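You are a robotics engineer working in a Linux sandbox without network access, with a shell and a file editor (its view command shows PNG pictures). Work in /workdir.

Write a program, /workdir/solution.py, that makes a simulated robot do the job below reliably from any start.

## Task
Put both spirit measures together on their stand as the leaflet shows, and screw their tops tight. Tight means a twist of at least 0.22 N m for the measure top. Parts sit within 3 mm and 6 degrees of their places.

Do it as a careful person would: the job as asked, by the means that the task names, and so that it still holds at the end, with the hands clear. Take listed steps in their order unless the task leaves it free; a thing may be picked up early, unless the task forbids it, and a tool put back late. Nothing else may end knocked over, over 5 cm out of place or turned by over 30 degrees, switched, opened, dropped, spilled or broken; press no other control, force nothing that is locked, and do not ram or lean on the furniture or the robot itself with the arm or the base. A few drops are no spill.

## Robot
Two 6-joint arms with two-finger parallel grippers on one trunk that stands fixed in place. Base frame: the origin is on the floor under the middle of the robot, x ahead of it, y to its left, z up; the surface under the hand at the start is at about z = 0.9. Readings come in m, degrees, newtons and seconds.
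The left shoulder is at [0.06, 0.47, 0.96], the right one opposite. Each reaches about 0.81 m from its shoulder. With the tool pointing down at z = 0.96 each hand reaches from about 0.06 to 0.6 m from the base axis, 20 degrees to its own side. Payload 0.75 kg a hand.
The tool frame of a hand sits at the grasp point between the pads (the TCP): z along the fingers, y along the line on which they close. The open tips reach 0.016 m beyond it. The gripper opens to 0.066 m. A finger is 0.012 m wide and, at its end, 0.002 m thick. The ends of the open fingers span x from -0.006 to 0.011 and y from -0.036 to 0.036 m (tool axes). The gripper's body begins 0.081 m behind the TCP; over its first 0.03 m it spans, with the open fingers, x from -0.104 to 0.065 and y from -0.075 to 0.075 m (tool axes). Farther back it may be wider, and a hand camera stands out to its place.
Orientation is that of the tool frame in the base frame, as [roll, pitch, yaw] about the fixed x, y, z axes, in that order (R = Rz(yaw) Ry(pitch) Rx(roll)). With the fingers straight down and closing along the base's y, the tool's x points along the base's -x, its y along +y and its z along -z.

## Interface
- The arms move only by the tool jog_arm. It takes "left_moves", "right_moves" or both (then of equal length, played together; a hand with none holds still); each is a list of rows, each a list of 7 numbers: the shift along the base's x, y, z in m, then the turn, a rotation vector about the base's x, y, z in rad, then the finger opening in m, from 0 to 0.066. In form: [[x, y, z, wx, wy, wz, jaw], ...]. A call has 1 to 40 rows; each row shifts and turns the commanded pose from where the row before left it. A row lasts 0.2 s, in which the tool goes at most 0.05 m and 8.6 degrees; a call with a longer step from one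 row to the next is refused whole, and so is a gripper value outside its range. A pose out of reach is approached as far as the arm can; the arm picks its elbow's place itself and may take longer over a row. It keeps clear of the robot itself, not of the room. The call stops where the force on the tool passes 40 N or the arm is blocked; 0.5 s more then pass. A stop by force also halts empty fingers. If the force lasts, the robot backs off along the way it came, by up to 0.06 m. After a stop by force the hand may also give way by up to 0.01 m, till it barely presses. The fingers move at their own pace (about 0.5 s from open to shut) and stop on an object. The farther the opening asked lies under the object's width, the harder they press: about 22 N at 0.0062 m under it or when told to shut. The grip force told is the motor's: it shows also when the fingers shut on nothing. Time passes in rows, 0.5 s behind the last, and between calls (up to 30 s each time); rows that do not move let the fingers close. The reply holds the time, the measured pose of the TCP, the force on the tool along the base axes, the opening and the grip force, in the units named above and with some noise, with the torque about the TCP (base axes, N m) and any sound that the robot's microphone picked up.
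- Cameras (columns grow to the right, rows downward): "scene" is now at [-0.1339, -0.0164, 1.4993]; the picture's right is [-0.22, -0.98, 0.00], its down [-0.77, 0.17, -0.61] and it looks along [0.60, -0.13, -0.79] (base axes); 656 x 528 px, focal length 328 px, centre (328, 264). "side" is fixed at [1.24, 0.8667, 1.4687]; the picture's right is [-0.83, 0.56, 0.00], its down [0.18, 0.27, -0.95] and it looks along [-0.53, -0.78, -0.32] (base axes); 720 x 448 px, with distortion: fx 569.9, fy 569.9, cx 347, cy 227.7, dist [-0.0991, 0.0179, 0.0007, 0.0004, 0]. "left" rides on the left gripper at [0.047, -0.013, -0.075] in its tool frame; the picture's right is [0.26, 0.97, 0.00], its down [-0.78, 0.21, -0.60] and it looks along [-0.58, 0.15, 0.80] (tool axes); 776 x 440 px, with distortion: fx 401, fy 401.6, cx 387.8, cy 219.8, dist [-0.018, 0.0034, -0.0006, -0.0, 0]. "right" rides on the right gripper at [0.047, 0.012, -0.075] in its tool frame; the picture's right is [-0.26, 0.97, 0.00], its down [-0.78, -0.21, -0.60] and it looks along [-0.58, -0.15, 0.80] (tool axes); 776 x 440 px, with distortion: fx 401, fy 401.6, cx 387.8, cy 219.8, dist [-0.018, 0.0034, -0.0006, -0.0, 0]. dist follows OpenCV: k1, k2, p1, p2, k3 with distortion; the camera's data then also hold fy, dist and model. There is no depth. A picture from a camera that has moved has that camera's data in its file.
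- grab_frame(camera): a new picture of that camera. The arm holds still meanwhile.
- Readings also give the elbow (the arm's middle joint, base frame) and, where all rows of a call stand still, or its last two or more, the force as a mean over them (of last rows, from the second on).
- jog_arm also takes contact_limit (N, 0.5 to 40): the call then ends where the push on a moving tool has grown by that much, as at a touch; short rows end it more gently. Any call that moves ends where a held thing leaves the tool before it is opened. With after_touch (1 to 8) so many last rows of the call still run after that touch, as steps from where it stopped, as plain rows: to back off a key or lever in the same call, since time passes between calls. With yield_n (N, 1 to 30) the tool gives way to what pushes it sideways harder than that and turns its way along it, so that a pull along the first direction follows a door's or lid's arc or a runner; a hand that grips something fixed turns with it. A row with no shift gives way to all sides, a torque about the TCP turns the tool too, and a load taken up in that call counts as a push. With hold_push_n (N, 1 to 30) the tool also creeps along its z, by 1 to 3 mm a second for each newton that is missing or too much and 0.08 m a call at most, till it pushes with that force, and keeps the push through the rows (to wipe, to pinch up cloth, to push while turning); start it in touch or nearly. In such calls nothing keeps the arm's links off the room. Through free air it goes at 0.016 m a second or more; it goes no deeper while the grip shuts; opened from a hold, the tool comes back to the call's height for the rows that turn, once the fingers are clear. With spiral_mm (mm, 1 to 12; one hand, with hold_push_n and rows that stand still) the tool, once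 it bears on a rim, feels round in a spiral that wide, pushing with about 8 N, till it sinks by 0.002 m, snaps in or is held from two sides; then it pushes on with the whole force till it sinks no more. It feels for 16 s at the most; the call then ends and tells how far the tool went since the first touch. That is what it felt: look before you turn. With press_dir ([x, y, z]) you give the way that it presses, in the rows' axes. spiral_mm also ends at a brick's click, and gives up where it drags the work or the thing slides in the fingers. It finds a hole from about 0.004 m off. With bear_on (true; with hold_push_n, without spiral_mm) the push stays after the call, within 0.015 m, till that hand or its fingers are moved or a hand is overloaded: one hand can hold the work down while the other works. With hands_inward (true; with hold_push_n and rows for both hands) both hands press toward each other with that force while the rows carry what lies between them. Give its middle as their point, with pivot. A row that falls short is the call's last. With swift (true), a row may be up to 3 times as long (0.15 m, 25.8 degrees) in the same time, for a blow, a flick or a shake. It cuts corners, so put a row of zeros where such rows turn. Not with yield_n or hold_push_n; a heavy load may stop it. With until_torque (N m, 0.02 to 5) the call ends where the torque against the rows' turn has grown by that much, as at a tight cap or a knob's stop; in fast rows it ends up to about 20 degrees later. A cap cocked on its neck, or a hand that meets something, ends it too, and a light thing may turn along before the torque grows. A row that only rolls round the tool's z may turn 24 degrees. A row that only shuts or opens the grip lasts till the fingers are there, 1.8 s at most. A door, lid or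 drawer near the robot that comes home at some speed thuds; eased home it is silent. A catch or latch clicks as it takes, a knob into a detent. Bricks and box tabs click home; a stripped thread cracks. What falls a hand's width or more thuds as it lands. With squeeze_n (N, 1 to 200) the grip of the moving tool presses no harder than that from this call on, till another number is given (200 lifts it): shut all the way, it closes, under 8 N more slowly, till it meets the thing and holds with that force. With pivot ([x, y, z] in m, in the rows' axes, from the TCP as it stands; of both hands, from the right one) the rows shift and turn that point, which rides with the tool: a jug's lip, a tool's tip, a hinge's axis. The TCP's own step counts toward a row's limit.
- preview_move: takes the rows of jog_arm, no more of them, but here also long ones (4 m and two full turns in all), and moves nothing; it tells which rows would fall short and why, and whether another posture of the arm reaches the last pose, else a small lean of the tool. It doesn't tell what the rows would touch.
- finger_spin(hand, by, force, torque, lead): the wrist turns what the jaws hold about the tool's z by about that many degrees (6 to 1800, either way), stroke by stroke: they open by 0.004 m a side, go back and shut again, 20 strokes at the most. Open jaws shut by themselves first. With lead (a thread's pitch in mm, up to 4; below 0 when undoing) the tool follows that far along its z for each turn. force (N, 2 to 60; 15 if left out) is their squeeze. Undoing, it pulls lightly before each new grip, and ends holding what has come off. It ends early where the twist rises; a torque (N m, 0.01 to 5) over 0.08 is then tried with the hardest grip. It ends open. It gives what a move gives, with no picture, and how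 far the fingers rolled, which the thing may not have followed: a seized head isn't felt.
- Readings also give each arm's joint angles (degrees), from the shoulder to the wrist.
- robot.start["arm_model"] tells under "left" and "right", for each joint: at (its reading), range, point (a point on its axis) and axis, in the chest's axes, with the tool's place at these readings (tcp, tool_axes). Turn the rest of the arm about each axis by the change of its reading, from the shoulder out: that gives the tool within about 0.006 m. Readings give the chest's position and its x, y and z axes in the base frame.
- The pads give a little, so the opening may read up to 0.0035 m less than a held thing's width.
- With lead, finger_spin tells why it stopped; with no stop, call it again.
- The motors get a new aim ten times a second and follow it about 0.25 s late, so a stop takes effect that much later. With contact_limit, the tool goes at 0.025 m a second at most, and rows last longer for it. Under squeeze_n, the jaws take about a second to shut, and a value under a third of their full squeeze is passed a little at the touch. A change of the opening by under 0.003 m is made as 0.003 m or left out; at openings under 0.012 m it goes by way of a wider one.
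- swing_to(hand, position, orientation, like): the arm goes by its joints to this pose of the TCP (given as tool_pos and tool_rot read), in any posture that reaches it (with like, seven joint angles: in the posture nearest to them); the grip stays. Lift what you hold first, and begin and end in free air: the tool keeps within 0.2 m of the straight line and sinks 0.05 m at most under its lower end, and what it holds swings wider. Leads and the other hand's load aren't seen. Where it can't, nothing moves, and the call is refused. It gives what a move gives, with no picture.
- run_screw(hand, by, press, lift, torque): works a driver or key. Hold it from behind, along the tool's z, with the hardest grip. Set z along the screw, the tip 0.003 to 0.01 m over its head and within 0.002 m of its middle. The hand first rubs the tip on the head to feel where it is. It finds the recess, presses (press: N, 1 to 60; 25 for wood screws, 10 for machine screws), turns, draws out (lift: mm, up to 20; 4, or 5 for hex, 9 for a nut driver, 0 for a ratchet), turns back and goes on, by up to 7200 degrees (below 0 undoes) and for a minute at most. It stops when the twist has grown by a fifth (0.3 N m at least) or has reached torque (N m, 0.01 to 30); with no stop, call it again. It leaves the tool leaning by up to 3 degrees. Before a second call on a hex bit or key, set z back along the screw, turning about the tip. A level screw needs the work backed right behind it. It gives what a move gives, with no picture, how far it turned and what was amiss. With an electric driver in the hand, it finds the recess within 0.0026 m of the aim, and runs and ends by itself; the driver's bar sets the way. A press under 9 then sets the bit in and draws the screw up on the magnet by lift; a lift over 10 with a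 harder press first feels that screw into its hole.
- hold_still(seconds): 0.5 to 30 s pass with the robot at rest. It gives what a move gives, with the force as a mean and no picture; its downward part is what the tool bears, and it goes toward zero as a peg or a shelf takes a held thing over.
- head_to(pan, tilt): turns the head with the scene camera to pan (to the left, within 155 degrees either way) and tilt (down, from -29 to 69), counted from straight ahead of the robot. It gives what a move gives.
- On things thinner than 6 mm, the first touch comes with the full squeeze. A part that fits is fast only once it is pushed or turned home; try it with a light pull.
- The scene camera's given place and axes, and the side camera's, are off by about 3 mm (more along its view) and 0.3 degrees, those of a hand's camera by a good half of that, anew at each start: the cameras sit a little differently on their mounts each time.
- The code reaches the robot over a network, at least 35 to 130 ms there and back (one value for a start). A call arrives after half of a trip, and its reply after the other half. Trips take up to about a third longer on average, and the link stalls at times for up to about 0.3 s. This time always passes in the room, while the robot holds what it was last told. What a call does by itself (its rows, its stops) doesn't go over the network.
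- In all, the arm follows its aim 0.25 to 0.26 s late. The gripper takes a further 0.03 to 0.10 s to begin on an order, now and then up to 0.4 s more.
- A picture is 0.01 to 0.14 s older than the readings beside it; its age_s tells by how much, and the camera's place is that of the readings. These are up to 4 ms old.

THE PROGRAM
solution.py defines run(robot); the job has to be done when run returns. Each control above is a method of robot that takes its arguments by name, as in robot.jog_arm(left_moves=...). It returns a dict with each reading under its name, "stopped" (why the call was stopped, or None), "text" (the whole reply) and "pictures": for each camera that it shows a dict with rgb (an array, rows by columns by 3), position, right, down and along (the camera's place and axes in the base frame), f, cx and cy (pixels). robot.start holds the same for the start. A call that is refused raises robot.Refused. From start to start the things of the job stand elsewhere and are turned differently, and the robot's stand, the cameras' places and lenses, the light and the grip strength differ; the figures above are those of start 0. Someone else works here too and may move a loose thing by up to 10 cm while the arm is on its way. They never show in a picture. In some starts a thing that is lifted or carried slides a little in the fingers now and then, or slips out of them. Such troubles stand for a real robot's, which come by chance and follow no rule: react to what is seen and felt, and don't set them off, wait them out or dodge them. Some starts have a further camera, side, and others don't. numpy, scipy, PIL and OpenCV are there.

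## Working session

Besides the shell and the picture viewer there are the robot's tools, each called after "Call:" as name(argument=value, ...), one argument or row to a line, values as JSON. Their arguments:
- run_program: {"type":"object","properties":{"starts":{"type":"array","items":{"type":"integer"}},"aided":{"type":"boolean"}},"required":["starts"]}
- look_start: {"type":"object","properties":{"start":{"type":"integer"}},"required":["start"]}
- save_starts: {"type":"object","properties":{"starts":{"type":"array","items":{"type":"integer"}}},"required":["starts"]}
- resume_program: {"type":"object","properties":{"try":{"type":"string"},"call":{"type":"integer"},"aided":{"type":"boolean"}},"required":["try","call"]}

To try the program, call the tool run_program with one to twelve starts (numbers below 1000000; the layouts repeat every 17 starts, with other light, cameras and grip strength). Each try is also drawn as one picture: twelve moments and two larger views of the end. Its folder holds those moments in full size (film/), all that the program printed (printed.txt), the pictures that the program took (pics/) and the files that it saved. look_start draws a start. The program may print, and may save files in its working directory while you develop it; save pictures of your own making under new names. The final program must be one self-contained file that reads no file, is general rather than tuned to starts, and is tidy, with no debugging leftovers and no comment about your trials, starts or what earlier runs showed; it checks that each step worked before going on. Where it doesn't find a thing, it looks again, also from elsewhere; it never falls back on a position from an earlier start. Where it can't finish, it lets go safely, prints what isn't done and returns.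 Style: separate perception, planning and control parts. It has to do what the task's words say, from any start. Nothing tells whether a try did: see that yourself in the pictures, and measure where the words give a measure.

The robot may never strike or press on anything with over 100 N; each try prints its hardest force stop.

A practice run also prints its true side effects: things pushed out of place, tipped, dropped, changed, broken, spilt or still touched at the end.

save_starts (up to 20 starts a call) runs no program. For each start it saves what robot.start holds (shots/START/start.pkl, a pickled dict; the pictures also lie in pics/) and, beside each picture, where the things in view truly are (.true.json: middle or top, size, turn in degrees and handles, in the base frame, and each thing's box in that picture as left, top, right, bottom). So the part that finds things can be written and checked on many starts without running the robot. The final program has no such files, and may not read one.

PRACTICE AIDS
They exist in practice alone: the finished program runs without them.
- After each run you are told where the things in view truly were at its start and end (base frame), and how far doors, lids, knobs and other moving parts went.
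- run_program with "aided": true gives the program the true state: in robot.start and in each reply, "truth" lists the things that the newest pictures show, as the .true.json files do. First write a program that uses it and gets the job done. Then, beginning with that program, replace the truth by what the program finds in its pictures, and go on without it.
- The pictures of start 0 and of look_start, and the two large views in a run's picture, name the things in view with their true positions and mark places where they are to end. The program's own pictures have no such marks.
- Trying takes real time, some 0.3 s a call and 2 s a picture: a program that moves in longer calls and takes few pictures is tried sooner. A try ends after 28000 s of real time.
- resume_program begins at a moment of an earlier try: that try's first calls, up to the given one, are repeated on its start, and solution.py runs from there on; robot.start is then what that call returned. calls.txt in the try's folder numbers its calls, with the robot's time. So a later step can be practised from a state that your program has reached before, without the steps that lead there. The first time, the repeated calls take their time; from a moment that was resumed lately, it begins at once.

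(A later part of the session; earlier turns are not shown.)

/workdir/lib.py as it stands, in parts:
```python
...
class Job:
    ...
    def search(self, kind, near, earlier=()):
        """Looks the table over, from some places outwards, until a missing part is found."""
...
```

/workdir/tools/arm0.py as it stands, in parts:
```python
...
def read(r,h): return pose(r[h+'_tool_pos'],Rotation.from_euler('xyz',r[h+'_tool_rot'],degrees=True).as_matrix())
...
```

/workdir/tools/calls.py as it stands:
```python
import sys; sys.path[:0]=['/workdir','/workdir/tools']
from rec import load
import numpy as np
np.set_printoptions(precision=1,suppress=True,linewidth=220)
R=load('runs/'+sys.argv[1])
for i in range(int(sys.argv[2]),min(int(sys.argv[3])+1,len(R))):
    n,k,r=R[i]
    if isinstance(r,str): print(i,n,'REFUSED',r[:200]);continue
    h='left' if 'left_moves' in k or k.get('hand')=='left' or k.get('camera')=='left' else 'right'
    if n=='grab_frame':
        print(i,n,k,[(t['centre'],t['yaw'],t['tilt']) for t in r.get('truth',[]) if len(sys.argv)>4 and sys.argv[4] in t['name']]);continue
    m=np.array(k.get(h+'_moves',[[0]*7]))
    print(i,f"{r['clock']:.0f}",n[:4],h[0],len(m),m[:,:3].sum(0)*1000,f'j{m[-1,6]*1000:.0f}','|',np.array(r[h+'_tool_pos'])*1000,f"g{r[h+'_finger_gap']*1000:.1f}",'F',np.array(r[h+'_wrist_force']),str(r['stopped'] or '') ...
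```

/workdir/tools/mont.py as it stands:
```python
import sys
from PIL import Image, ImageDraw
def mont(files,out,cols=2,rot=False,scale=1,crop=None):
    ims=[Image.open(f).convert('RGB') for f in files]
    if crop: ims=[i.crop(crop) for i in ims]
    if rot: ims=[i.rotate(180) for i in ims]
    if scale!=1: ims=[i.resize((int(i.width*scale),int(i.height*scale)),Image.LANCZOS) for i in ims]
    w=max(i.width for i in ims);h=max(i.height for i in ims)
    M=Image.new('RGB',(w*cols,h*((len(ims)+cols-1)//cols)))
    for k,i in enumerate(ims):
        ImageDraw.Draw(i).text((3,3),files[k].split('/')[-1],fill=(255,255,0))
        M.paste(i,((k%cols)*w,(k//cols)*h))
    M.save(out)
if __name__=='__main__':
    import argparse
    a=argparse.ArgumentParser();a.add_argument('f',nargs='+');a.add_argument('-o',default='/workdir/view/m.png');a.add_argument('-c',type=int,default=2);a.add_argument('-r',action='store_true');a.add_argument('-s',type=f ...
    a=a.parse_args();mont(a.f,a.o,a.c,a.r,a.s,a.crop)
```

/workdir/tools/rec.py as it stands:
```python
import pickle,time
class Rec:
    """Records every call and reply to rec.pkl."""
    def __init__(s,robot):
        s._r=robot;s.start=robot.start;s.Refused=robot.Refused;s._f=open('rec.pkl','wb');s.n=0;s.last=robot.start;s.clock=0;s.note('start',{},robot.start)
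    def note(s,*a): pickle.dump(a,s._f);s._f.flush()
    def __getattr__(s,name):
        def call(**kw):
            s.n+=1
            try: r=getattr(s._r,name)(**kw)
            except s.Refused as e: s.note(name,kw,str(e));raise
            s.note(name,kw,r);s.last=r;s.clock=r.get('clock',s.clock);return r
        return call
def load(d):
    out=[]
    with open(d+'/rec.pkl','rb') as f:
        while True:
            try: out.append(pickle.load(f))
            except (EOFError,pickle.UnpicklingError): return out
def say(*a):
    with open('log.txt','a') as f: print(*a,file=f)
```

Call:
resume_program(
  try="034_start152",
  call=298,
  aided=true,
)

```text
start 152: the program ran to its end; ended at 892 s after 145 calls; force stops 1, the hardest at 40 N; side effects: none; picture: runs/035_start152/film.png
truly, at the start (base frame, m): measure stand middle [0.378, -0.004, 0.976], turned -95.0 degrees; push bar middle [0.39, 0.159, 0.906], turned -150.0 degrees; spring middle [0.301, -0.091, 0.909], turned -141.0 degrees; valve body middle [0.468, -0.177, 0.913], turned -174.0 degrees; seal ring middle [0.408, -0.371, 0.915], turned -81.0 degrees; plunger middle [0.354, 0.221, 0.91], turned -151.0 degrees; short chamber middle [0.349, 0.358, 0.921], turned -116.0 degrees; cork collar middle [0.386, -0.571, 0.91], turned -113.0 degrees; push bar middle [0.377, -0.253, 0.906], turned 145.0 degrees; spring middle [0.3, 0.044, 0.909], turned -107.0 degrees; valve body middle [0.304, -0.462, 0.913], turned -67.0 degrees; seal ring middle [0.419, -0.446, 0.915], turned -81.0 degrees; plunger middle [0.34, 0.281, 0.91], turned -170.0 degrees; tall chamber middle [0.359, -0.182, 0.934], turned 87.0 degrees; cork collar middle [0.283, -0.227, 0.91], turned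 -107.0 degrees; measure top middle [0.289, -0.547, 0.918], turned -135.0 degrees
truly, at the end (base frame, m): measure stand middle [0.377, -0.156, 0.976], turned -90.0 degrees; push bar middle [0.376, -0.104, 0.928], turned -90.0 degrees; spring middle [0.377, -0.104, 0.943], turned -132.0 degrees; valve body middle [0.377, -0.208, 0.966], turned -150.0 degrees; seal ring middle [0.386, -0.101, 0.974], turned -87.0 degrees; plunger middle [0.354, 0.221, 0.91], turned -151.0 degrees; short chamber middle [0.349, 0.358, 0.921], turned -116.0 degrees; cork collar middle [0.386, -0.571, 0.91], turned -113.0 degrees; push bar middle [0.377, -0.208, 0.928], turned -92.0 degrees; spring middle [0.377, -0.209, 0.943], turned -133.0 degrees; valve body middle [0.377, -0.104, 0.966], turned -24.0 degrees; seal ring middle [0.374, -0.217, 0.974], turned 30.0 degrees; plunger middle [0.34, 0.281, 0.91], turned -170.0 degrees; tall chamber middle [0.356, -0.313, 0.934], turned 72.0 degrees; cork collar middle [0.283, -0.227, 0.91], turned -107.0 degrees; measure top middle [0.289, -0.547, 0.918], turned -135.0 degrees
Not done: plunger on the 25 ml rod, plunger on the 50 ml rod, short chamber on the 25 ml rod, tall chamber on the 50 ml rod, measure top on the 25 ml rod, measure top on the 50 ml rod, cork collar on the 25 ml rod, cork collar on the 50 ml rod
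```

```bash
cd /workdir; cut -c1-230 runs/035_start152/log.txt | head -120
```

```text
 284     0 == seal ring 25 ml
 286   608   stand 2mm sup 0.69 share 0.95 off 0.3 yaw -0.1
 286   608   seat 1.03 [  0.3   0.2   6.7 -11.5 -10.3  -0. ] [([0.378, -0.103, 0.975], -130.0, 15)]
 288   611   stand 2mm sup 0.68 share 0.87 off 0.5 yaw -0.2
 288   611   seat 1.03 [ -0.1   0.9   6.2 -11.6 -10.4   0. ] [([0.378, -0.103, 0.975], -130.0, 15)]
 288   611 !! tamp
 293   621   reach 4 [-0.6 -0.   0. ]
 294   622   ~ 1s dz 0.4 None []
 297   628   stand 2mm sup 0.68 share 0.94 off 0.4 yaw -0.1
 297   628   seat 1.02 [  0.7   0.3   6.7 -11.6 -10.4  -0. ] [([0.378, -0.103, 0.975], -130.0, 15)]
 299   631   stand 2mm sup 0.69 share 0.85 off 0.4 yaw -0.1
 299   631   seat 1.03 [ -0.    0.9   6.2 -11.6 -10.4   0. ] [([0.378, -0.103, 0.975], -130.0, 15)]
 299   631 !! Setback advance the part is not on its seat
 299   631   draw back
 301   633 pick seal ring right [ 375.6 -101.6] [-1.2  4.5]
 303   638   see 1.04 [-0.4 -0.3 -0. ] 
 305   641   see 0.91 [-0.5 -0.2  0.1] 
 307   644   reach 2 [0.1 0.5 0.1]
 310   650 !! stop stopped in row 7 (right hand): the held thing left the tool; the commanded pose is now the measured 
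 310   650 !! Bump pick_up stopped in row 7 (right hand): the held thing left the tool; the commanded pose is now the measured one
 310   650   draw back
 317   670   stand 2mm sup 0.70 share 0.85 off 0.7 yaw -0.2
 317   670   seat 1.07 [ -0.4   2.1   6.5 -19.9   2.7   0. ] [([0.38, -0.104, 0.976], -125.0, 20)]
 319   677   stand 2mm sup 0.68 share 1.00 off 0.4 yaw -0.0
 319   677   seat 1.04 [  0.4   1.    7.5 -20.3   2.9  -0. ] [([0.38, -0.104, 0.976], -125.0, 20)]
 319   677 !! Setback advance the part is not on its seat
 319   677   draw back
 321   680 pick seal ring right [ 375.6 -101.9] [-0.7 -1.4]
 323   685   see 0.88 [ 0.7 -0.4 -0.4] 
 325   688   see 0.97 [ 1.  -0.5 -0.1] 
 328   692   reach 3 [ 0.2 -0.7 -1. ]
 331   698 !! stop stopped in row 7 (right hand): the held thing left the tool; the commanded pose is now the measured 
 331   698 !! Bump pick_up stopped in row 7 (right hand): the held thing left the tool; the commanded pose is now the measured one
 331   698   draw back
 338   718   stand 2mm sup 0.71 share 0.87 off 0.1 yaw -0.0
 338   718   seat 1.05 [ -0.2  -1.2   7.1  13.4 -13.2  -0. ] [([0.375, -0.102, 0.976], -127.0, 19)]
 340   723   stand 2mm sup 0.71 share 1.00 off 0.3 yaw -0.1
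 340   723   seat 1.08 [ -0.8  -1.    6.3  13.5 -12.5   0. ] [([0.375, -0.102, 0.976], -127.0, 19)]
 340   723 !! Setback advance the part is not on its seat
 340   723   draw back
 342   725 pick seal ring right [ 373.7 -100.8] [-14.6  14.3]
 344   729   see 0.97 [-0.6 -0.3  0.3] 
 346   731   see 0.96 [-1.   0.3  0.3] 
 350   736   reach 4 [-0.2 -0.4  1.3]
 353   743 !! stop stopped in row 7 (right hand): the held thing left the tool; the commanded pose is now the measured 
 353   743 !! Bump pick_up stopped in row 7 (right hand): the held thing left the tool; the commanded pose is now the measured one
 353   743   draw back
 361   767   stand 2mm sup 0.71 share 1.00 off 0.3 yaw -0.1
 361   767   seat 0.92 [-0.1 -0.5 -4.8 -2.2 -0.1  0. ] [([0.386, -0.101, 0.974], -86.0, 38)]
 361   767 == seal ring 50 ml
 361   767 pick seal ring right [ 417.7 -443.6] [-85.1  10. ]
 363   774   see 0.98 [-0.9  2.5  0.4] 
 365   776   see 0.95 [0.1 0.2 0.6] 
 367   779   reach 2 [0.5 0.1 0.1]
 371   785   held 0.69 0.71 [ 1.6  0.8 -0.1 -0.1 -2.  -0.1] gap 19.4
 373   790   held 0.73 0.74 [ 0.4  0.  -0.5  0.1 -1.   0.1] gap 19.4
 373   790   stand 2mm sup 0.71 share 0.30 off 0.1 yaw -0.0
 376   797   held 0.65 0.67 [-0.1  0.   0.3  0.4  2.1 -0. ] gap 41.3
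 382   804   reach 6 [0.1 0.5 0.4]
 383   806   rim 79 [-0.5  0.1  6.4] -> [-1.4  1.4 -4.9]
 385   809   let go [-2.7  2.6 67.5] gap 41.3
 386   810 !! stop stopped in row 2 (right hand): the force on the tool passed its limit at 40 N (the readings are from
 390   816   stand 2mm sup 0.62 share 0.91 off 0.4 yaw 0.2
 390   816   seat 1.08 [ -0.7   0.1   7.3 -11.1 -13.8  -0. ] [([0.378, -0.206, 0.976], 39.0, 17)]
 392   819   stand 2mm sup 0.69 share 0.99 off 1.1 yaw 0.1
 392   819   seat 1.05 [  0.5   0.    8.  -11.7 -13.7   0. ] [([0.378, -0.206, 0.976], 39.0, 17)]
 392   819 !! tamp
 403   837   reach 10 [ 0.3  0.9 -0.1]
 404   838   ~ 1s dz -0.3 None ['stops so far: 1, the hardest at 40 N']
 408   846   stand 2mm sup 0.62 share 0.87 off 0.4 yaw 0.1
 408   846   seat 1.08 [ -0.6   0.2   7.3 -11.1 -13.9  -0. ] [([0.378, -0.206, 0.976], 39.0, 17)]
 410   849   stand 2mm sup 0.69 share 0.98 off 1.0 yaw 0.0
 410   849   seat 1.07 [ -0.1   0.1   7.3 -11.6 -13.6   0. ] [([0.378, -0.206, 0.976], 39.0, 17)]
 410   849 !! Setback advance the part is not on its seat
 410   849   draw back
 412   852 pick seal ring right [ 374.9 -205.5] [-1.   2.5]
 414   855   see 1.06 [-0.1  0.3 -0.3] 
 416   857   see 0.88 [ 0.2  0.7 -0.2] 
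 418   860   reach 2 [ 0.   0.  -1.5]
 421   867 !! stop stopped in row 9 (right hand): the held thing left the tool; the commanded pose is now the measured 
 421   867 !! Bump pick_up stopped in row 9 (right hand): the held thing left the tool; the commanded pose is now the measured one
 421   867   draw back
 428   887   stand 2mm sup 0.68 share 1.00 off 1.1 yaw 0.0
 428   887   seat 0.77 [ 0.6 -0.3 -2.8 -3.2 -0.6 -0. ] [([0.374, -0.217, 0.974], 30.0, 38)]
 429   892 end cpu 43
```

```bash
cd /workdir; python tools/calls.py 035_start152 20 32 | cut -c1-200; echo; python tools/calls.py 035_start152 88 105 | cut -c1-260; ls runs/035_start152/*.jpg | tr '\n' ' ' | sed 's#runs/035_start152/##g'
```

```text
20 641 jog_ r 9 [ 35.3  35.4 -42.7] j64 | [ 381.3  -98.9 1006.5] g66.0 F [2.  2.3 2.9] 
21 grab_frame {'camera': 'right'} []
22 642 jog_ r 4 [ -1.5   2.  -15.5] j64 | [381.8 -97.5 992.6] g66.0 F [1.9 1.6 2.8] 
23 644 jog_ r 4 [-0.7 -1.9  9.3] j64 | [381.5 -97.8 987.3] g66.0 F [6.3 7.  2.5] 
24 646 jog_ r 2 [0. 0. 0.] j0 | [381.2 -97.7 986.5] g41.3 F [2.9 2.8 1.4] 
25 647 jog_ r 5 [0. 0. 0.] j0 | [381.  -97.7 986.7] g41.3 F [3.5 2.2 0.1] 
26 650 jog_ r 7 [ 1.5  1.7 53.8] j0 | [ 381.5  -96.3 1050.9] g0.0 F [-1.4 -2.4 -0.8] stopped in row 7 (right hand): the held thing left the tool; the commanded pose is now the measured one
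27 651 jog_ r 2 [0. 0. 0.] j0 | [ 381.6  -96.3 1051. ] g0.0 F [-1.5 -2.1 -1.9] 
28 652 jog_ r 5 [-0.5  1.5 33. ] j30 | [ 381.5  -95.2 1087.5] g30.0 F [-7.6 -9.6 -8.2] 
29 658 jog_ r 22 [-124.9 -380.2   58.1] j30 | [ 259.8 -474.5 1151.1] g30.0 F [4.7 1.4 3.5] 
30 659 head r 1 [0 0 0] j0 | [ 259.6 -474.8 1151. ] g30.0 F [4.2 1.  3.2] 
31 grab_frame {'camera': 'scene'} []
32 670 jog_ r 20 [165.9 209.5 -45.8] j66 | [ 421.6 -266.9 1098.9] g66.0 F [-7.9 -3.3 -4.6] 

88 790 jog_ r 20 [-99.  189.8 113.7] j0 | [ 324.7 -253.7 1080.8] g19.4 F [-0.1  0.  -4.1] 
89 grab_frame {'camera': 'right'} []
90 794 jog_ r 11 [55.2 44.3 -3.2] j0 | [ 381.  -208.6 1075.9] g19.4 F [6.  5.4 4.1] 
91 797 jog_ r 10 [  0.1   6.4 -83.8] j0 | [ 379.2 -205.3 1005.1] g41.3 F [2.1 1.1 3. ] 
92 grab_frame {'camera': 'right'} []
93 798 jog_ r 3 [-1.6 -1.9 11.3] j0 | [ 378.5 -205.7 1003.7] g41.3 F [6.6 4.4 2. ] 
94 800 jog_ r 4 [ 1.4 -1.6 -5.5] j0 | [ 379.2 -207.1  998.5] g41.3 F [5.  5.  2.3] 
95 801 jog_ r 2 [-0.6  0.9 -0. ] j0 | [ 379.3 -207.2  998.5] g41.3 F [5.2 5.3 1.9] 
96 802 jog_ r 2 [-0.7  1.  -0. ] j0 | [ 377.7 -205.7  998.3] g41.3 F [4.  3.8 1. ] 
97 803 jog_ r 2 [ 1.4 -1.1  0.1] j0 | [ 378.8 -207.4  998.6] g41.3 F [ 2.6  2.5 -0.3] 
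98 804 jog_ r 2 [-0.7  1.7  0.1] j0 | [ 378.7 -205.8  998.5] g41.3 F [4.7 5.3 1.9] 
99 806 jog_ r 8 [  1.    1.1 -27.8] j0 | [ 379.8 -204.9  987.2] g41.3 F [ 1.1 -0.3 11.9] 
100 807 jog_ r 3 [-0.1  0.  -7.6] j0 | [ 380.  -204.5  984.2] g41.3 F [ 0.1  0.6 18. ] 
101 809 jog_ r 5 [-0.2 -0.  -7.1] j0 | [ 380.6 -203.6  980.6] g41.3 F [ 2.  -0.4 17.1] 
102 810 jog_ r 2 [0. 0. 0.] j54 | [ 379.9 -203.5  978.1] g54.2 F [1.2 1.8 4.4] stopped in row 2 (right hand): the force on the tool passed its limit at 40 N (the readings are from after the stop); the commande
103 812 jog_ r 8 [-0.6 -2.3 99.5] j54 | [ 379.3 -205.9 1067.9] g54.2 F [-1.3 -0.6 -4.1] 
104 814 jog_ r 2 [-1.8  1.5 12.9] j54 | [ 381.4 -203.6 1077.7] g54.2 F [-0.9 -1.  -4.5] 
105 816 jog_ r 7 [-76.1 -46.9  23.9] j66 | [ 307.4 -247.4 1114.2] g66.0 F [4.6 5.4 3.6] 
o0286_seat.jpg o0286_stand.jpg o0288_seat.jpg o0288_stand.jpg o0297_seat.jpg o0297_stand.jpg o0299_seat.jpg o0299_stand.jpg o0303_see.jpg o0305_see.jpg o0317_seat.jpg o0317_stand.jpg o0319_seat.jpg o0319_stand.jpg o0323_see.jpg o0325_see.jpg o0338_seat.jpg o0338_stand.jpg o0340_seat.jpg o0340_stand.jpg o0344_see.jpg o0346_see.jpg o0361_seat.jpg o0361_stand.jpg o0363_see.jpg o0365_see.jpg o0371_held.jpg o0373_held.jpg o0373_stand.jpg o0376_held.jpg o0390_seat.jpg o0390_stand.jpg o0392_seat.jpg o0392_stand.jpg o0408_seat.jpg o0408_stand.jpg o0410_seat.jpg o0410_stand.jpg o0414_see.jpg o0416_see.jpg o0428_seat.jpg o0428_stand.jpg 
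```

```bash
cd /workdir; python tools/mont.py runs/035_start152/o0286_seat.jpg runs/035_start152/o0361_seat.jpg runs/035_start152/o0376_held.jpg runs/035_start152/o0390_seat.jpg -o /tmp/m.png
```

```text
(no output)
```

View /tmp/m.png

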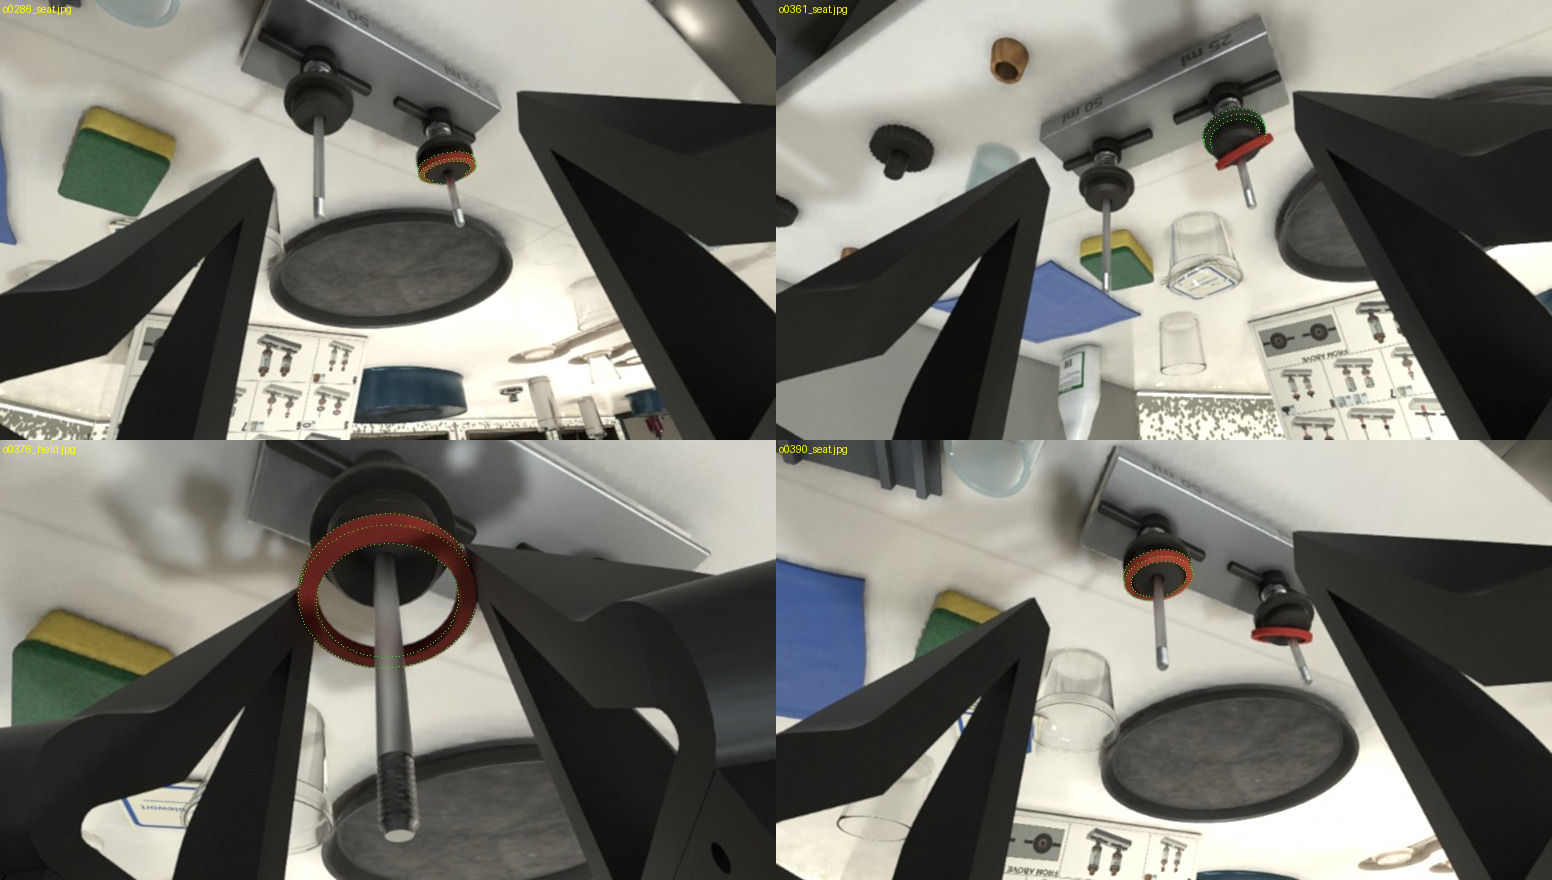

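```bash
cd /workdir; cat > /tmp/ringf.py <<'EOF'
import sys,glob,re
sys.path.insert(0,'tools')
from rec import load
import numpy as np
for d in sorted(glob.glob('runs/034_start*')):
    L=open(d+'/log.txt').read().split('\n');kind=None;R=None
    for i,l in enumerate(L):
        m=re.search(r'== (.*) \d\d ml',l)
        if m: kind=m[1]
        if kind=='seal ring' and ' rim 79' in l:
            R=R or load(d);n=int(l.split()[0]);n2=int(L[i+1].split()[0])
            h='right' if 'right_moves' in R[n][1] else 'left'
            print(d[-3:],h[0],l[13:].strip(),'|',L[i+1][13:].strip()[7:],'Fz',[round(R[k][2][h+'_wrist_force'][2]) for k in range(n-1,n2+2)],'cmd',[round(sum(r[2] for r in R[k][1][h+'_moves'])*1000) for k in range(n,n2+1)])
EOF
python /tmp/ringf.py
```

```text
144 r rim 79 [0.4 0.2 6.1] -> [ 1.   0.1 -6.8] | [ 1.5 -0.4 69.1] gap 41.3 Fz [1, 3, 12, 0] cmd [-15, -6]
144 r rim 79 [-0.5  0.2  5.1] -> [ 0.9 -1.5 -3.1] | [ 1.6 -1.6 70.1] gap 41.3 Fz [1, 6, 11, 19, 0] cmd [-19, -9, -7]
145 r rim 79 [ 0.5 -0.6  4.7] -> [-0.7  0.2 -5.5] | [-0.4  0.7 68. ] gap 41.1 Fz [-1, 3, 7, 2] cmd [-28, -7]
145 r rim 79 [ 0.7 -0.3  5.7] -> [-0.9  1.3 -4.8] | [-1.   2.  69.5] gap 41.5 Fz [1, 6, 17, 21, 15] cmd [-15, -8, -6]
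146 r rim 79 [0.6 0.  5.9] -> [-0.4 -0.1 -6.4] | [-0.5 -0.2 67.4] gap 41.3 Fz [1, 3, 4, 1] cmd [-29, -6]
146 r rim 79 [ 0.3 -0.3  7.9] -> [-1.6  1.1 -6.2] | [-2.5  1.7 67. ] gap 41.3 Fz [0, 6, 17, 19, 19] cmd [-28, -6, -7]
147 r rim 79 [-0.5 -0.3  3.7] -> [ 0.8  1.1 -6.4] | [ 0.5  1.8 69.5] gap 41.2 Fz [2, 3, 9, 2] cmd [-27, -6]
147 r rim 79 [ 0.3 -0.4  4.3] -> [ 0.1  0.7 -6. ] | [-0.1  1.9 69.8] gap 41.2 Fz [-2, 3, 15, 2] cmd [-13, -7]
148 r rim 79 [-0.2  0.5  4.5] -> [-0.3  0.3 -5.3] | [-0.6  0.9 71.8] gap 41.2 Fz [2, 3, 15, 20, 0] cmd [-28, -7, -8]
148 r rim 79 [-0.   0.   2.6] -> [-0.6  0.8 -5.4] | [-1.   0.8 71.4] gap 41.1 Fz [2, 4, 18, 25, 17] cmd [-17, -7, -7]
149 r rim 79 [-0.1 -0.1  3.3] -> [-0.1  0.8 -6.2] | [-0.7  1.6 67. ] gap 41.1 Fz [-1, 2, 4, 1] cmd [-26, -6]
149 r rim 79 [-0.3  0.4  6.2] -> [-1.   1.7 -8.7] | [-1.1  1.9 69.1] gap 41.4 Fz [1, 3, 9, 1] cmd [-27, -4]
150 r rim 79 [ 0.4 -0.2  6.2] -> [ 0.3 -0.  -6.6] | [ 0.3 -0.  68. ] gap 41.4 Fz [0, 4, 5, 1] cmd [-30, -6]
150 r rim 79 [ 0.3 -0.   8.3] -> [-1.5  1.  -7.5] | [-2.   1.7 69.7] gap 41.4 Fz [0, 3, 13, 21, -1] cmd [-30, -5, -6]
152 r rim 79 [ 0.5 -0.1  5.1] -> [-0.8  1.5 -3.3] | [-1.7  1.7 70.6] gap 41.3 Fz [-1, 7, 16, 20, 2] cmd [-29, -9, -7]
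153 r rim 79 [ 0.1 -0.5  3.6] -> [-0.2  0.4 -7.3] | [-0.5  0.7 71.2] gap 41.3 Fz [1, 5, 16, 20, 4] cmd [-27, -5, -7]
153 r rim 79 [ 0.2 -0.2  5.5] -> [ 0.1  1.  -6.2] | [-0.9  1.6 72.5] gap 41.3 Fz [2, 8, 20, 31, 21] cmd [-15, -6, -9]
154 r rim 79 [0.1 0.2 6.4] -> [-0.2  0.5 -6. ] | [-1.2  1.  69.8] gap 41.4 Fz [2, 3, 9, 2] cmd [-29, -6]
154 r rim 79 [-0.2  0.1  6.7] -> [-0.3  0.5 -7.6] | [-0.6  1.6 71. ] gap 41.1 Fz [2, 5, 15, 25, 14] cmd [-16, -5, -7]
155 r rim 79 [-0.1 -0.   6.6] -> [-0.   0.2 -8.3] | [-0.4  0.2 67.6] gap 41.3 Fz [2, 3, 8, 2] cmd [-24, -4]
155 r rim 79 [0.3 0.6 6.1] -> [-1.7  0.8 -3.8] | [-2.   1.9 65. ] gap 41.3 Fz [1, 12, 19, 19, 0] cmd [-27, -9, -8]
```

```bash
cd /workdir; cat src/c_vision.py; sed -n 80,150p src/d_world.py
```

```text
# ======================================================================================
# Perception
# ======================================================================================

DIRECTIONS = 8


def log_colours(rgb):
    red, green, blue = np.moveaxis(np.log(rgb + np.float32(4)), -1, 0)
    return np.stack([(red + green + blue) / 3, red - green, (red + green) / 2 - blue], -1)


class Picture:
    """Pixels, and the maps that are made from them; only the newest maps are kept."""

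    def __init__(self, rgb):
        self.rgb = rgb
        self.size = np.array(rgb.shape[1::-1])

    @lru_cache(maxsize=1)
    def tones(self):
        return cv2.GaussianBlur(np.sqrt(self.rgb.astype(np.float32) + 4) * 16, (0, 0), 0.7)

    @lru_cache(maxsize=2)
    def responses(self, slack):
        """Per edge direction, how well the picture has such an edge within slack pixels."""
        smooth = cv2.GaussianBlur(self.tones(), (0, 0), 0.3 + 0.3 * slack)
        across, down = cv2.Sobel(smooth, -1, 1, 0) / 8, cv2.Sobel(smooth, -1, 0, 1) / 8
        slopes = [cv2.transform(cv2.pow(across * float(np.cos(a)) + down * float(np.sin(a)), 2),
                                np.full((1, 3), 1 / 3)) for a in np.arange(DIRECTIONS) * np.pi / DIRECTIONS]
        maps = np.empty((DIRECTIONS, *slopes[0].shape), np.float32)
        for k, slope in enumerate(slopes):
            match = np.clip(2 * slope / (slope + slopes[k - DIRECTIONS // 2] + 3.0) - 1, 0, 1)
            maps[k] = cv2.dilate(match, np.ones((2 * slack - 1,) * 2, np.uint8)) * 0.6 + match * 0.4
        return maps

    @lru_cache(maxsize=1)
    def tints(self):
        """Each pixel's log brightness, redness and yellowness against the table near it."""
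        colours = log_colours(cv2.GaussianBlur(self.rgb.astype(np.float32), (0, 0), 1.3))
        small = cv2.resize(colours, None, fx=1 / 8, fy=1 / 8, interpolation=cv2.INTER_AREA)
        table = np.median(small[small[..., 0] > np.percentile(small[..., 0], 65)], 0)
        plain = (small[..., 0] > table[0] - 0.5) & (length(small[..., 1:] - table[1:]) < 0.05)
        weight = plain[..., None] * np.ones(3, np.float32)
        near = cv2.GaussianBlur((small - table) * weight, (0, 0), 6)
        near /= cv2.GaussianBlur(weight, (0, 0), 6) + 0.02
        return colours - table - cv2.resize(near, tuple(map(int, self.size)))


class View:
    """One picture. Frames and points that are handed to it are in the camera's axes."""

    def __init__(self, picture, hand=None, opening=None):
        self.picture, self.hand, self.opening = Picture(picture["rgb"]), hand, opening
        axes = np.array([picture["right"], picture["down"], picture["along"]], float).T
        self.told = pose(picture["position"], Rotation.from_matrix(axes).as_matrix())
        self.focal = np.array([picture["f"], picture.get("fy", picture["f"])])
        self.centre = np.array([picture["cx"], picture["cy"]]) - 0.5
        self.distortion = np.array(picture.get("dist", np.zeros(5)), float)
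        self.size = self.picture.size
        self.blockers = []      # (shape, its frame): what may stand in front of other things

    def behind(self, shape, frame):
        other = copy.copy(self)
        other.blockers = self.blockers + [(shape, frame)]
        return other

    def unblocked(self):
        other = copy.copy(self)
        other.blockers = []
        return other

    def project(self, points):
        depth = np.maximum(points[..., 2], 0.005)
        x, y = np.clip(points[..., 0] / depth, -2, 2), np.clip(points[..., 1] / depth, -2, 2)
        square, (k1, k2, p1, p2, _) = x * x + y * y, self.distortion
        gain = 1 + square * (k1 + square * k2)
        bent = np.stack([x * gain + 2 * p1 * x * y + p2 * (square + 2 * x * x),
                         y * gain + 2 * p2 * x * y + p1 * (square + 2 * y * y)], -1)
        return bent * self.focal + self.centre

    def shows(self, points, margin=3):
        pixels = self.project(points)
        free = ((pixels > margin) & (pixels < self.size - 1 - margin)).all(1)
        for shape, frame in self.blockers:
            back = inverse(frame)
            free &= ~hidden(shape, apply(back, points), back[:3, 3])
        return free

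    def outline(self, shape, frame, spacing=3.0):
        """The visible edge points of a shape, their normals in the picture, and the share in view."""
        eye = inverse(frame)[:3, 3]
        step = spacing * max(frame[2, 3], 0.05) / self.focal[0]
        points, tangents = map(np.vstack, zip(*(solid.edges(eye, step) for solid in shape)))
        front = ~hidden(shape, points, eye)
        free = front & self.shows(apply(frame, points))
        points, tangents = points[free], tangents[free]
        along = self.project(apply(frame, points + 1e-4 * tangents)) - self.project(apply(frame, points))
        normals = along[:, ::-1] * (-1, 1) / (length(along)[:, None] + 1e-12)
        return points, normals, free.sum() / max(front.sum(), 1)

    def tones_at(self, pixels):
        return cv2.remap(self.picture.tones(), pixels.astype(np.float32), None, cv2.INTER_LINEAR,
                         borderMode=cv2.BORDER_REPLICATE)

    def tints_at(self, points):
        return self.picture.tints()[self.at(points)]

    def nearest_edges(self, pixels, normals, reach):
        """How far along each normal the likeliest edge lies, and how clear it is (0 to 1)."""
        offsets = np.arange(-reach - 1, reach + 1.01, 0.5)
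        line = pixels[:, None] + offsets[:, None] * normals[:, None]
        sideways = (normals[:, ::-1] * (1, -1))[:, None]
        profile = sum(self.tones_at(line + k * sideways) for k in (-1, 0, 1)) / 3
        slope = np.sqrt(((profile[:, 2:] - profile[:, :-2]) ** 2).mean(-1))
        before, here, after, offsets = slope[:, :-2], slope[:, 1:-1], slope[:, 2:], offsets[2:-2]
        peak = (here >= before) & (here >= after) & (here > 1.8)
        merit = peak * np.sqrt(np.minimum(here, 20)) * np.exp(-0.5 * (offsets / (0.6 * reach)) ** 2)
        best = np.arange(len(pixels)), merit.argmax(1)
        bend = np.minimum(before[best] - 2 * here[best] + after[best], -1e-6)
        found = merit[best] > 0
        return (found * (offsets[best[1]] + 0.25 * (before[best] - after[best]) / bend),
                found * np.minimum(here[best] / 8, 1))

    def at(self, points):
        """Row and column of the pixels that show the points."""
        column, row = np.moveaxis(np.clip(self.project(points) + 0.5, 0, self.size - 1).astype(int), -1, 0)
        return row, column

    def scores(self, shape, frame, steps, slack=2, count=90):
        """How well the outline of a shape meets edges, for each of many small nudges of it."""
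        points, normals, share = self.outline(shape, frame)
        if share < 0.2 or len(points) < 8:
            return np.zeros(len(steps))
        some = np.linspace(0, len(points) - 1, min(count, len(points))).astype(int)
        bins = np.round(np.arctan2(normals[some, 1], normals[some, 0]) * DIRECTIONS / np.pi).astype(int)
        arms = points[some] @ frame[:3, :3].T
        spins = np.stack([np.cross(axis, arms) for axis in np.eye(3)]).reshape(3, -1)
        seen = frame[:3, 3] + arms + steps[:, None, :3] + (steps[:, 3:] @ spins).reshape(len(steps), -1, 3)
        return self.picture.responses(slack)[(bins % DIRECTIONS, *self.at(seen))].mean(1)


@dataclass
class Fit:
    frame: np.ndarray           # of the thing, in the camera's axes
    evidence: np.ndarray        # six equations [A | b] that a nudge of this frame should meet
    support: float              # share of the visible outline that lies on edges
    share: float                # share of the outline that is in view


def fit_shape(view, shape, frame, doubt, reaches=(6, 4, 3, 2, 2), expected=None):
    """Draws the outline of a shape onto the edges of a picture.

    doubt is the covariance of the frame around the expected one (by default, the first guess).
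    The outline may also swell or shrink a little, since no model has quite the true size.
    """
    expected = frame if expected is None else expected
    for reach in reaches:
        points, normals, share = view.outline(shape, frame)
        if len(points) < 10:
            return Fit(frame, np.zeros((6, 7)), 0.0, share)
        seen = apply(frame, points)
        miss, clarity = view.nearest_edges(view.project(seen), normals, reach)
        slope = np.c_[normals, -(normals * seen[:, :2]).sum(1) / seen[:, 2]] * view.focal[0] / seen[:, 2:]
        spokes = seen - seen.mean(0)
        swell = (slope * spokes).sum(1) * 0.2 * MM / length(spokes).mean()
        slope = np.c_[swell, slope, np.cross(seen - frame[:3, 3], slope)]
        prior, pull = block_diag(1, np.linalg.inv(doubt)), np.r_[0, difference(frame, expected)]
        step, worth = np.zeros(7), min(1.0, 40 / len(points)) / 0.35 ** 2
        for _ in range(4):
            weight = worth * clarity / (1 + ((miss - slope @ step) / (0.3 * reach)) ** 2)
            step = np.linalg.solve(slope.T @ (slope * weight[:, None]) + prior,
                                   slope.T @ (weight * miss) + prior @ pull)
        frame = nudged(frame, step[1:])
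    equations = np.c_[slope, miss - slope[:, 1:] @ step[1:]] * np.sqrt(weight)[:, None]
    evidence = np.linalg.qr(np.vstack([np.eye(1, 8), equations]), mode="r")[1:7, 1:]
    on_edge = np.minimum(clarity * 2.5, 1) * np.exp(-0.5 * ((miss - slope @ step) / 0.9) ** 2)
    return Fit(frame, evidence, float(on_edge.mean()), share)


def locate(view, shape, frame, doubt, trials=3000, starts=3):
    """Finds a shape that is expected at a frame, trying many poses within the doubt first."""
    chance, root = np.random.default_rng(0), np.linalg.cholesky(doubt)
    blur = np.sqrt(doubt[0, 0] + doubt[1, 1]) * view.focal[0] / frame[2, 3]
    slack = int(np.clip(blur / 6, 2, 4))
    draws = chance.normal(size=(trials, 6)) * 1.3
    scores = np.concatenate([view.scores(shape, frame, some @ root.T, slack)
                             for some in np.array_split(draws, 1 + trials // 2000)])
    fits = []
    for draw in draws[np.argsort(-scores)[:starts]]:
        near = draw + chance.normal(size=(400, 6)) * np.geomspace(0.03, 0.4, 400)[:, None]
        best = near[view.scores(shape, frame, near @ root.T, slack).argmax()]
        fits.append(fit_shape(view, shape, nudged(frame, root @ best), doubt, (2 * slack, 4, 3, 2, 2), frame))
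    return max(fits, key=lambda fit: fit.support * np.sqrt(fit.share))


def doubt_of(frame, shift, tilt, spin=None):
    """A covariance for a nudge of a frame, from spreads along and about its own axes."""
    spreads = np.r_[np.broadcast_to(shift, 3), np.broadcast_to(tilt, 2), tilt if spin is None else spin]
    both = np.kron(np.eye(2), frame[:3, :3])
    return both @ np.diag(spreads ** 2) @ both.T


def tint_of(view, kind, frame):
    """The middling tint of the part of a thing that is in view, or None."""
    points = apply(frame, kind.skin[~hidden(kind.shape, kind.skin, inverse(frame)[:3, 3])])
    points = points[view.shows(points)]
    return np.median(view.tints_at(points), 0) if len(points) > 3 else None


def colour_match(view, thing, frame):
    """From 0 to 1: how well a thing on the table has its colour, against the table round it."""
    kind, angle = thing.kind, np.linspace(0, 2 * np.pi, 24, endpoint=False)
    around = np.vstack([np.c_[np.cos(angle) * r, np.sin(angle) * r, 0 * angle]
                        for r in kind.radius + np.array([0.012, 0.025, 0.04])])
    around = apply(frame @ inverse(thing.rest), around)
    own, around = tint_of(view, kind, frame), view.tints_at(around[view.shows(around)])
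    if own is None or len(around) < 4:
        return 0.0
    table = np.median(around[around[:, 0] >= np.median(around[:, 0])], 0)
    off = length((own - table - kind.colour) / kind.spread)
    return float(np.exp(-0.5 * max(off - 1.5, 0) ** 2))


def merit_of(view, thing, fit):
    """About 1 where such a thing truly is, by its outline and its colour."""
    return fit.support / thing.kind.contrast * colour_match(view, thing, fit.frame)


def likely_places(view, into, kind, rest, low, high):
    """Places on the table where the picture has the colour of a kind, grouped into small cells."""
    step, probes = 2.5 * MM if kind is not STAND else 5 * MM, apply(rest, kind.probes)
    places = np.stack(np.meshgrid(np.arange(low[0], high[0], step), np.arange(low[1], high[1], step),
                                  [TABLE]), -1).reshape(-1, 3)
    seen = apply(into, places + probes.mean(0))
    pixels, farthest = view.project(seen), 0.55 if view.hand else 1.3
    places = places[((pixels > 0) & (pixels < view.size)).all(1) & (length(seen) < farthest)]
    alike = length((view.tints_at(apply(into, places[:, None] + probes)) - kind.colour) / kind.spread) < 2.6
    places = places[alike.mean(1) > 0.3]
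    places = places[view.shows(apply(into, places + probes.mean(0)))]
    cells, members = np.unique(np.floor(places[:, :2] / 0.05), axis=0, return_inverse=True)
    return [places[members.ravel() == k] * (1, 1, 0) for k in range(len(cells))]


def search_table(view, camera, kind, rest, low, high, keep=5):
    """Looks for things of a kind within a rectangle of the table: (merit, thing), the best first."""
    into, guesses = inverse(camera), []
    oriented = Thing(kind, np.zeros(3), rest).oriented
    for places in likely_places(view, into, kind, rest, low, high):
        middle = places.mean(0)
        steps = np.c_[(places - middle) @ into[:3, :3].T, 0 * places]
        for yaw in np.arange(0, np.pi if kind.period else 2 * np.pi, 10 * DEG) if oriented else [0.0]:
            scores = view.scores(kind.shape, into @ on_table(middle + (0, 0, yaw)) @ rest, steps)
            guesses.append((scores.max(), Thing(kind, places[scores.argmax()] + (0, 0, yaw), rest)))
    finds = []
    for score, thing in sorted(guesses, key=lambda guess: -guess[0]):
        if score < 0.2 or len(finds) >= keep:
            break
        frame = into @ thing.frame
        if all(thing.distance(other.place) > 0.015 for _, other in finds) and colour_match(view, thing, frame) > 0.05:
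            doubt = doubt_of(into, (0.01, 0.01, 0.003), 0.7 * DEG, 10 * DEG if oriented else 0.01 * DEG)
            fit = fit_shape(view, kind.shape, frame, doubt, (4, 3, 2, 2))
            thing.place = place_of(camera @ fit.frame @ inverse(rest))
            finds.append((merit_of(view, thing, fit), thing))
    return sorted(finds, key=lambda find: -find[0])



    def true_tool(self, hand, joints):
        errors = self.errors[hand]
        return forward_kinematics(SHOULDER[hand] + errors[6:9], joints + errors[:6])

    def joints_for(self, hand, tool):
        errors = self.errors[hand]
        return inverse_kinematics(SHOULDER[hand] + errors[6:9], tool) - errors[:6]

    def camera_on_hand(self, hand):
        return nudged(self.mount[hand], self.errors[hand][9:])

    def joints_of(self, view):
        return inverse_kinematics(SHOULDER[view.hand], view.told @ inverse(self.mount[view.hand]))

    def camera(self, view):
        if view.hand is None:
            return view.told
        return self.true_tool(view.hand, self.joints_of(view)) @ self.camera_on_hand(view.hand)

    def record(self, view, thing, fit):
        root = fit.evidence[:, :6]
        damping = np.linalg.cholesky(np.eye(6) + root @ self.FLOOR @ root.T)
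        self.sightings.append(Sighting(view.hand, self.joints_of(view), thing, fit.frame,
                                       np.linalg.solve(damping, fit.evidence)))

    def forget(self, thing):
        self.sightings = [s for s in self.sightings if s.thing is not thing]

    def _misfit(self, errors, places):
        """For each sighting, with its own row of unknowns: six residuals in standard deviations."""
        seen = self.sightings
        shoulders = np.array([SHOULDER[s.hand] for s in seen]) + errors[:, 6:9]
        tools = forward_kinematics(shoulders, np.array([s.joints for s in seen]) + errors[:, :6])
        cameras = tools @ nudged(np.array([self.mount[s.hand] for s in seen]), errors[:, 9:])
        frames = on_table(places) @ np.array([s.thing.rest if s.thing else np.eye(4) for s in seen])
        frames = np.where(np.array([s.thing is None for s in seen])[:, None, None], tools, frames)
        steps = difference(np.array([s.frame for s in seen]), inverse(cameras) @ frames)
        evidence = np.array([s.evidence for s in seen])
        return np.einsum("nij,nj->ni", evidence[..., :6], steps) - evidence[..., 6]

    def adjust(self, rounds=4):
        """Robust least squares over all sightings; returns how badly each of them fits."""
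        things = list(dict.fromkeys(s.thing for s in self.sightings))
        values = np.concatenate([self.errors[hand] for hand in HANDS]
                                + [thing.place if thing else np.zeros(3) for thing in things])
        columns = np.array([np.r_[15 * HANDS.index(s.hand) + np.arange(15),
                                  30 + 3 * things.index(s.thing) + np.arange(3)] for s in self.sightings])
        freedom = [(0.1, 0.1, 0.2 if thing and thing.oriented else 1e-6) for thing in things]
        stiffness = np.concatenate([self.SPREAD, self.SPREAD] + freedom) ** -2.0
        for tolerance in np.geomspace(3.0 ** (rounds - 2), 3, rounds):
            own = values[columns]
            misfit = self._misfit(own[:, :15], own[:, 15:])
            slopes = np.zeros((len(own), 6, len(values)))
            for k, probe in enumerate(np.eye(18) * 1e-6):
                changed = self._misfit(own[:, :15] + probe[:15], own[:, 15:] + probe[15:])
                slopes[np.arange(len(own)), :, columns[:, k]] = (changed - misfit) / 1e-6
            weights = 1 / np.sqrt(1 + (length(misfit) / tolerance) ** 2)
            slopes = (slopes * weights[:, None, None]).reshape(-1, len(values))
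            pull = slopes.T @ (misfit * weights[:, None]).ravel()
            pull[:30] += stiffness[:30] * values[:30]
            values = values - np.linalg.solve(slopes.T @ slopes + np.diag(stiffness), pull)
        self.errors = dict(zip(HANDS, values[:30].reshape(2, 15)))
        for thing, place in zip(things, values[30:].reshape(-1, 3)):
            if thing:
                thing.place = place
        return length(self._misfit(values[columns][:, :15], values[columns][:, 15:]))
```

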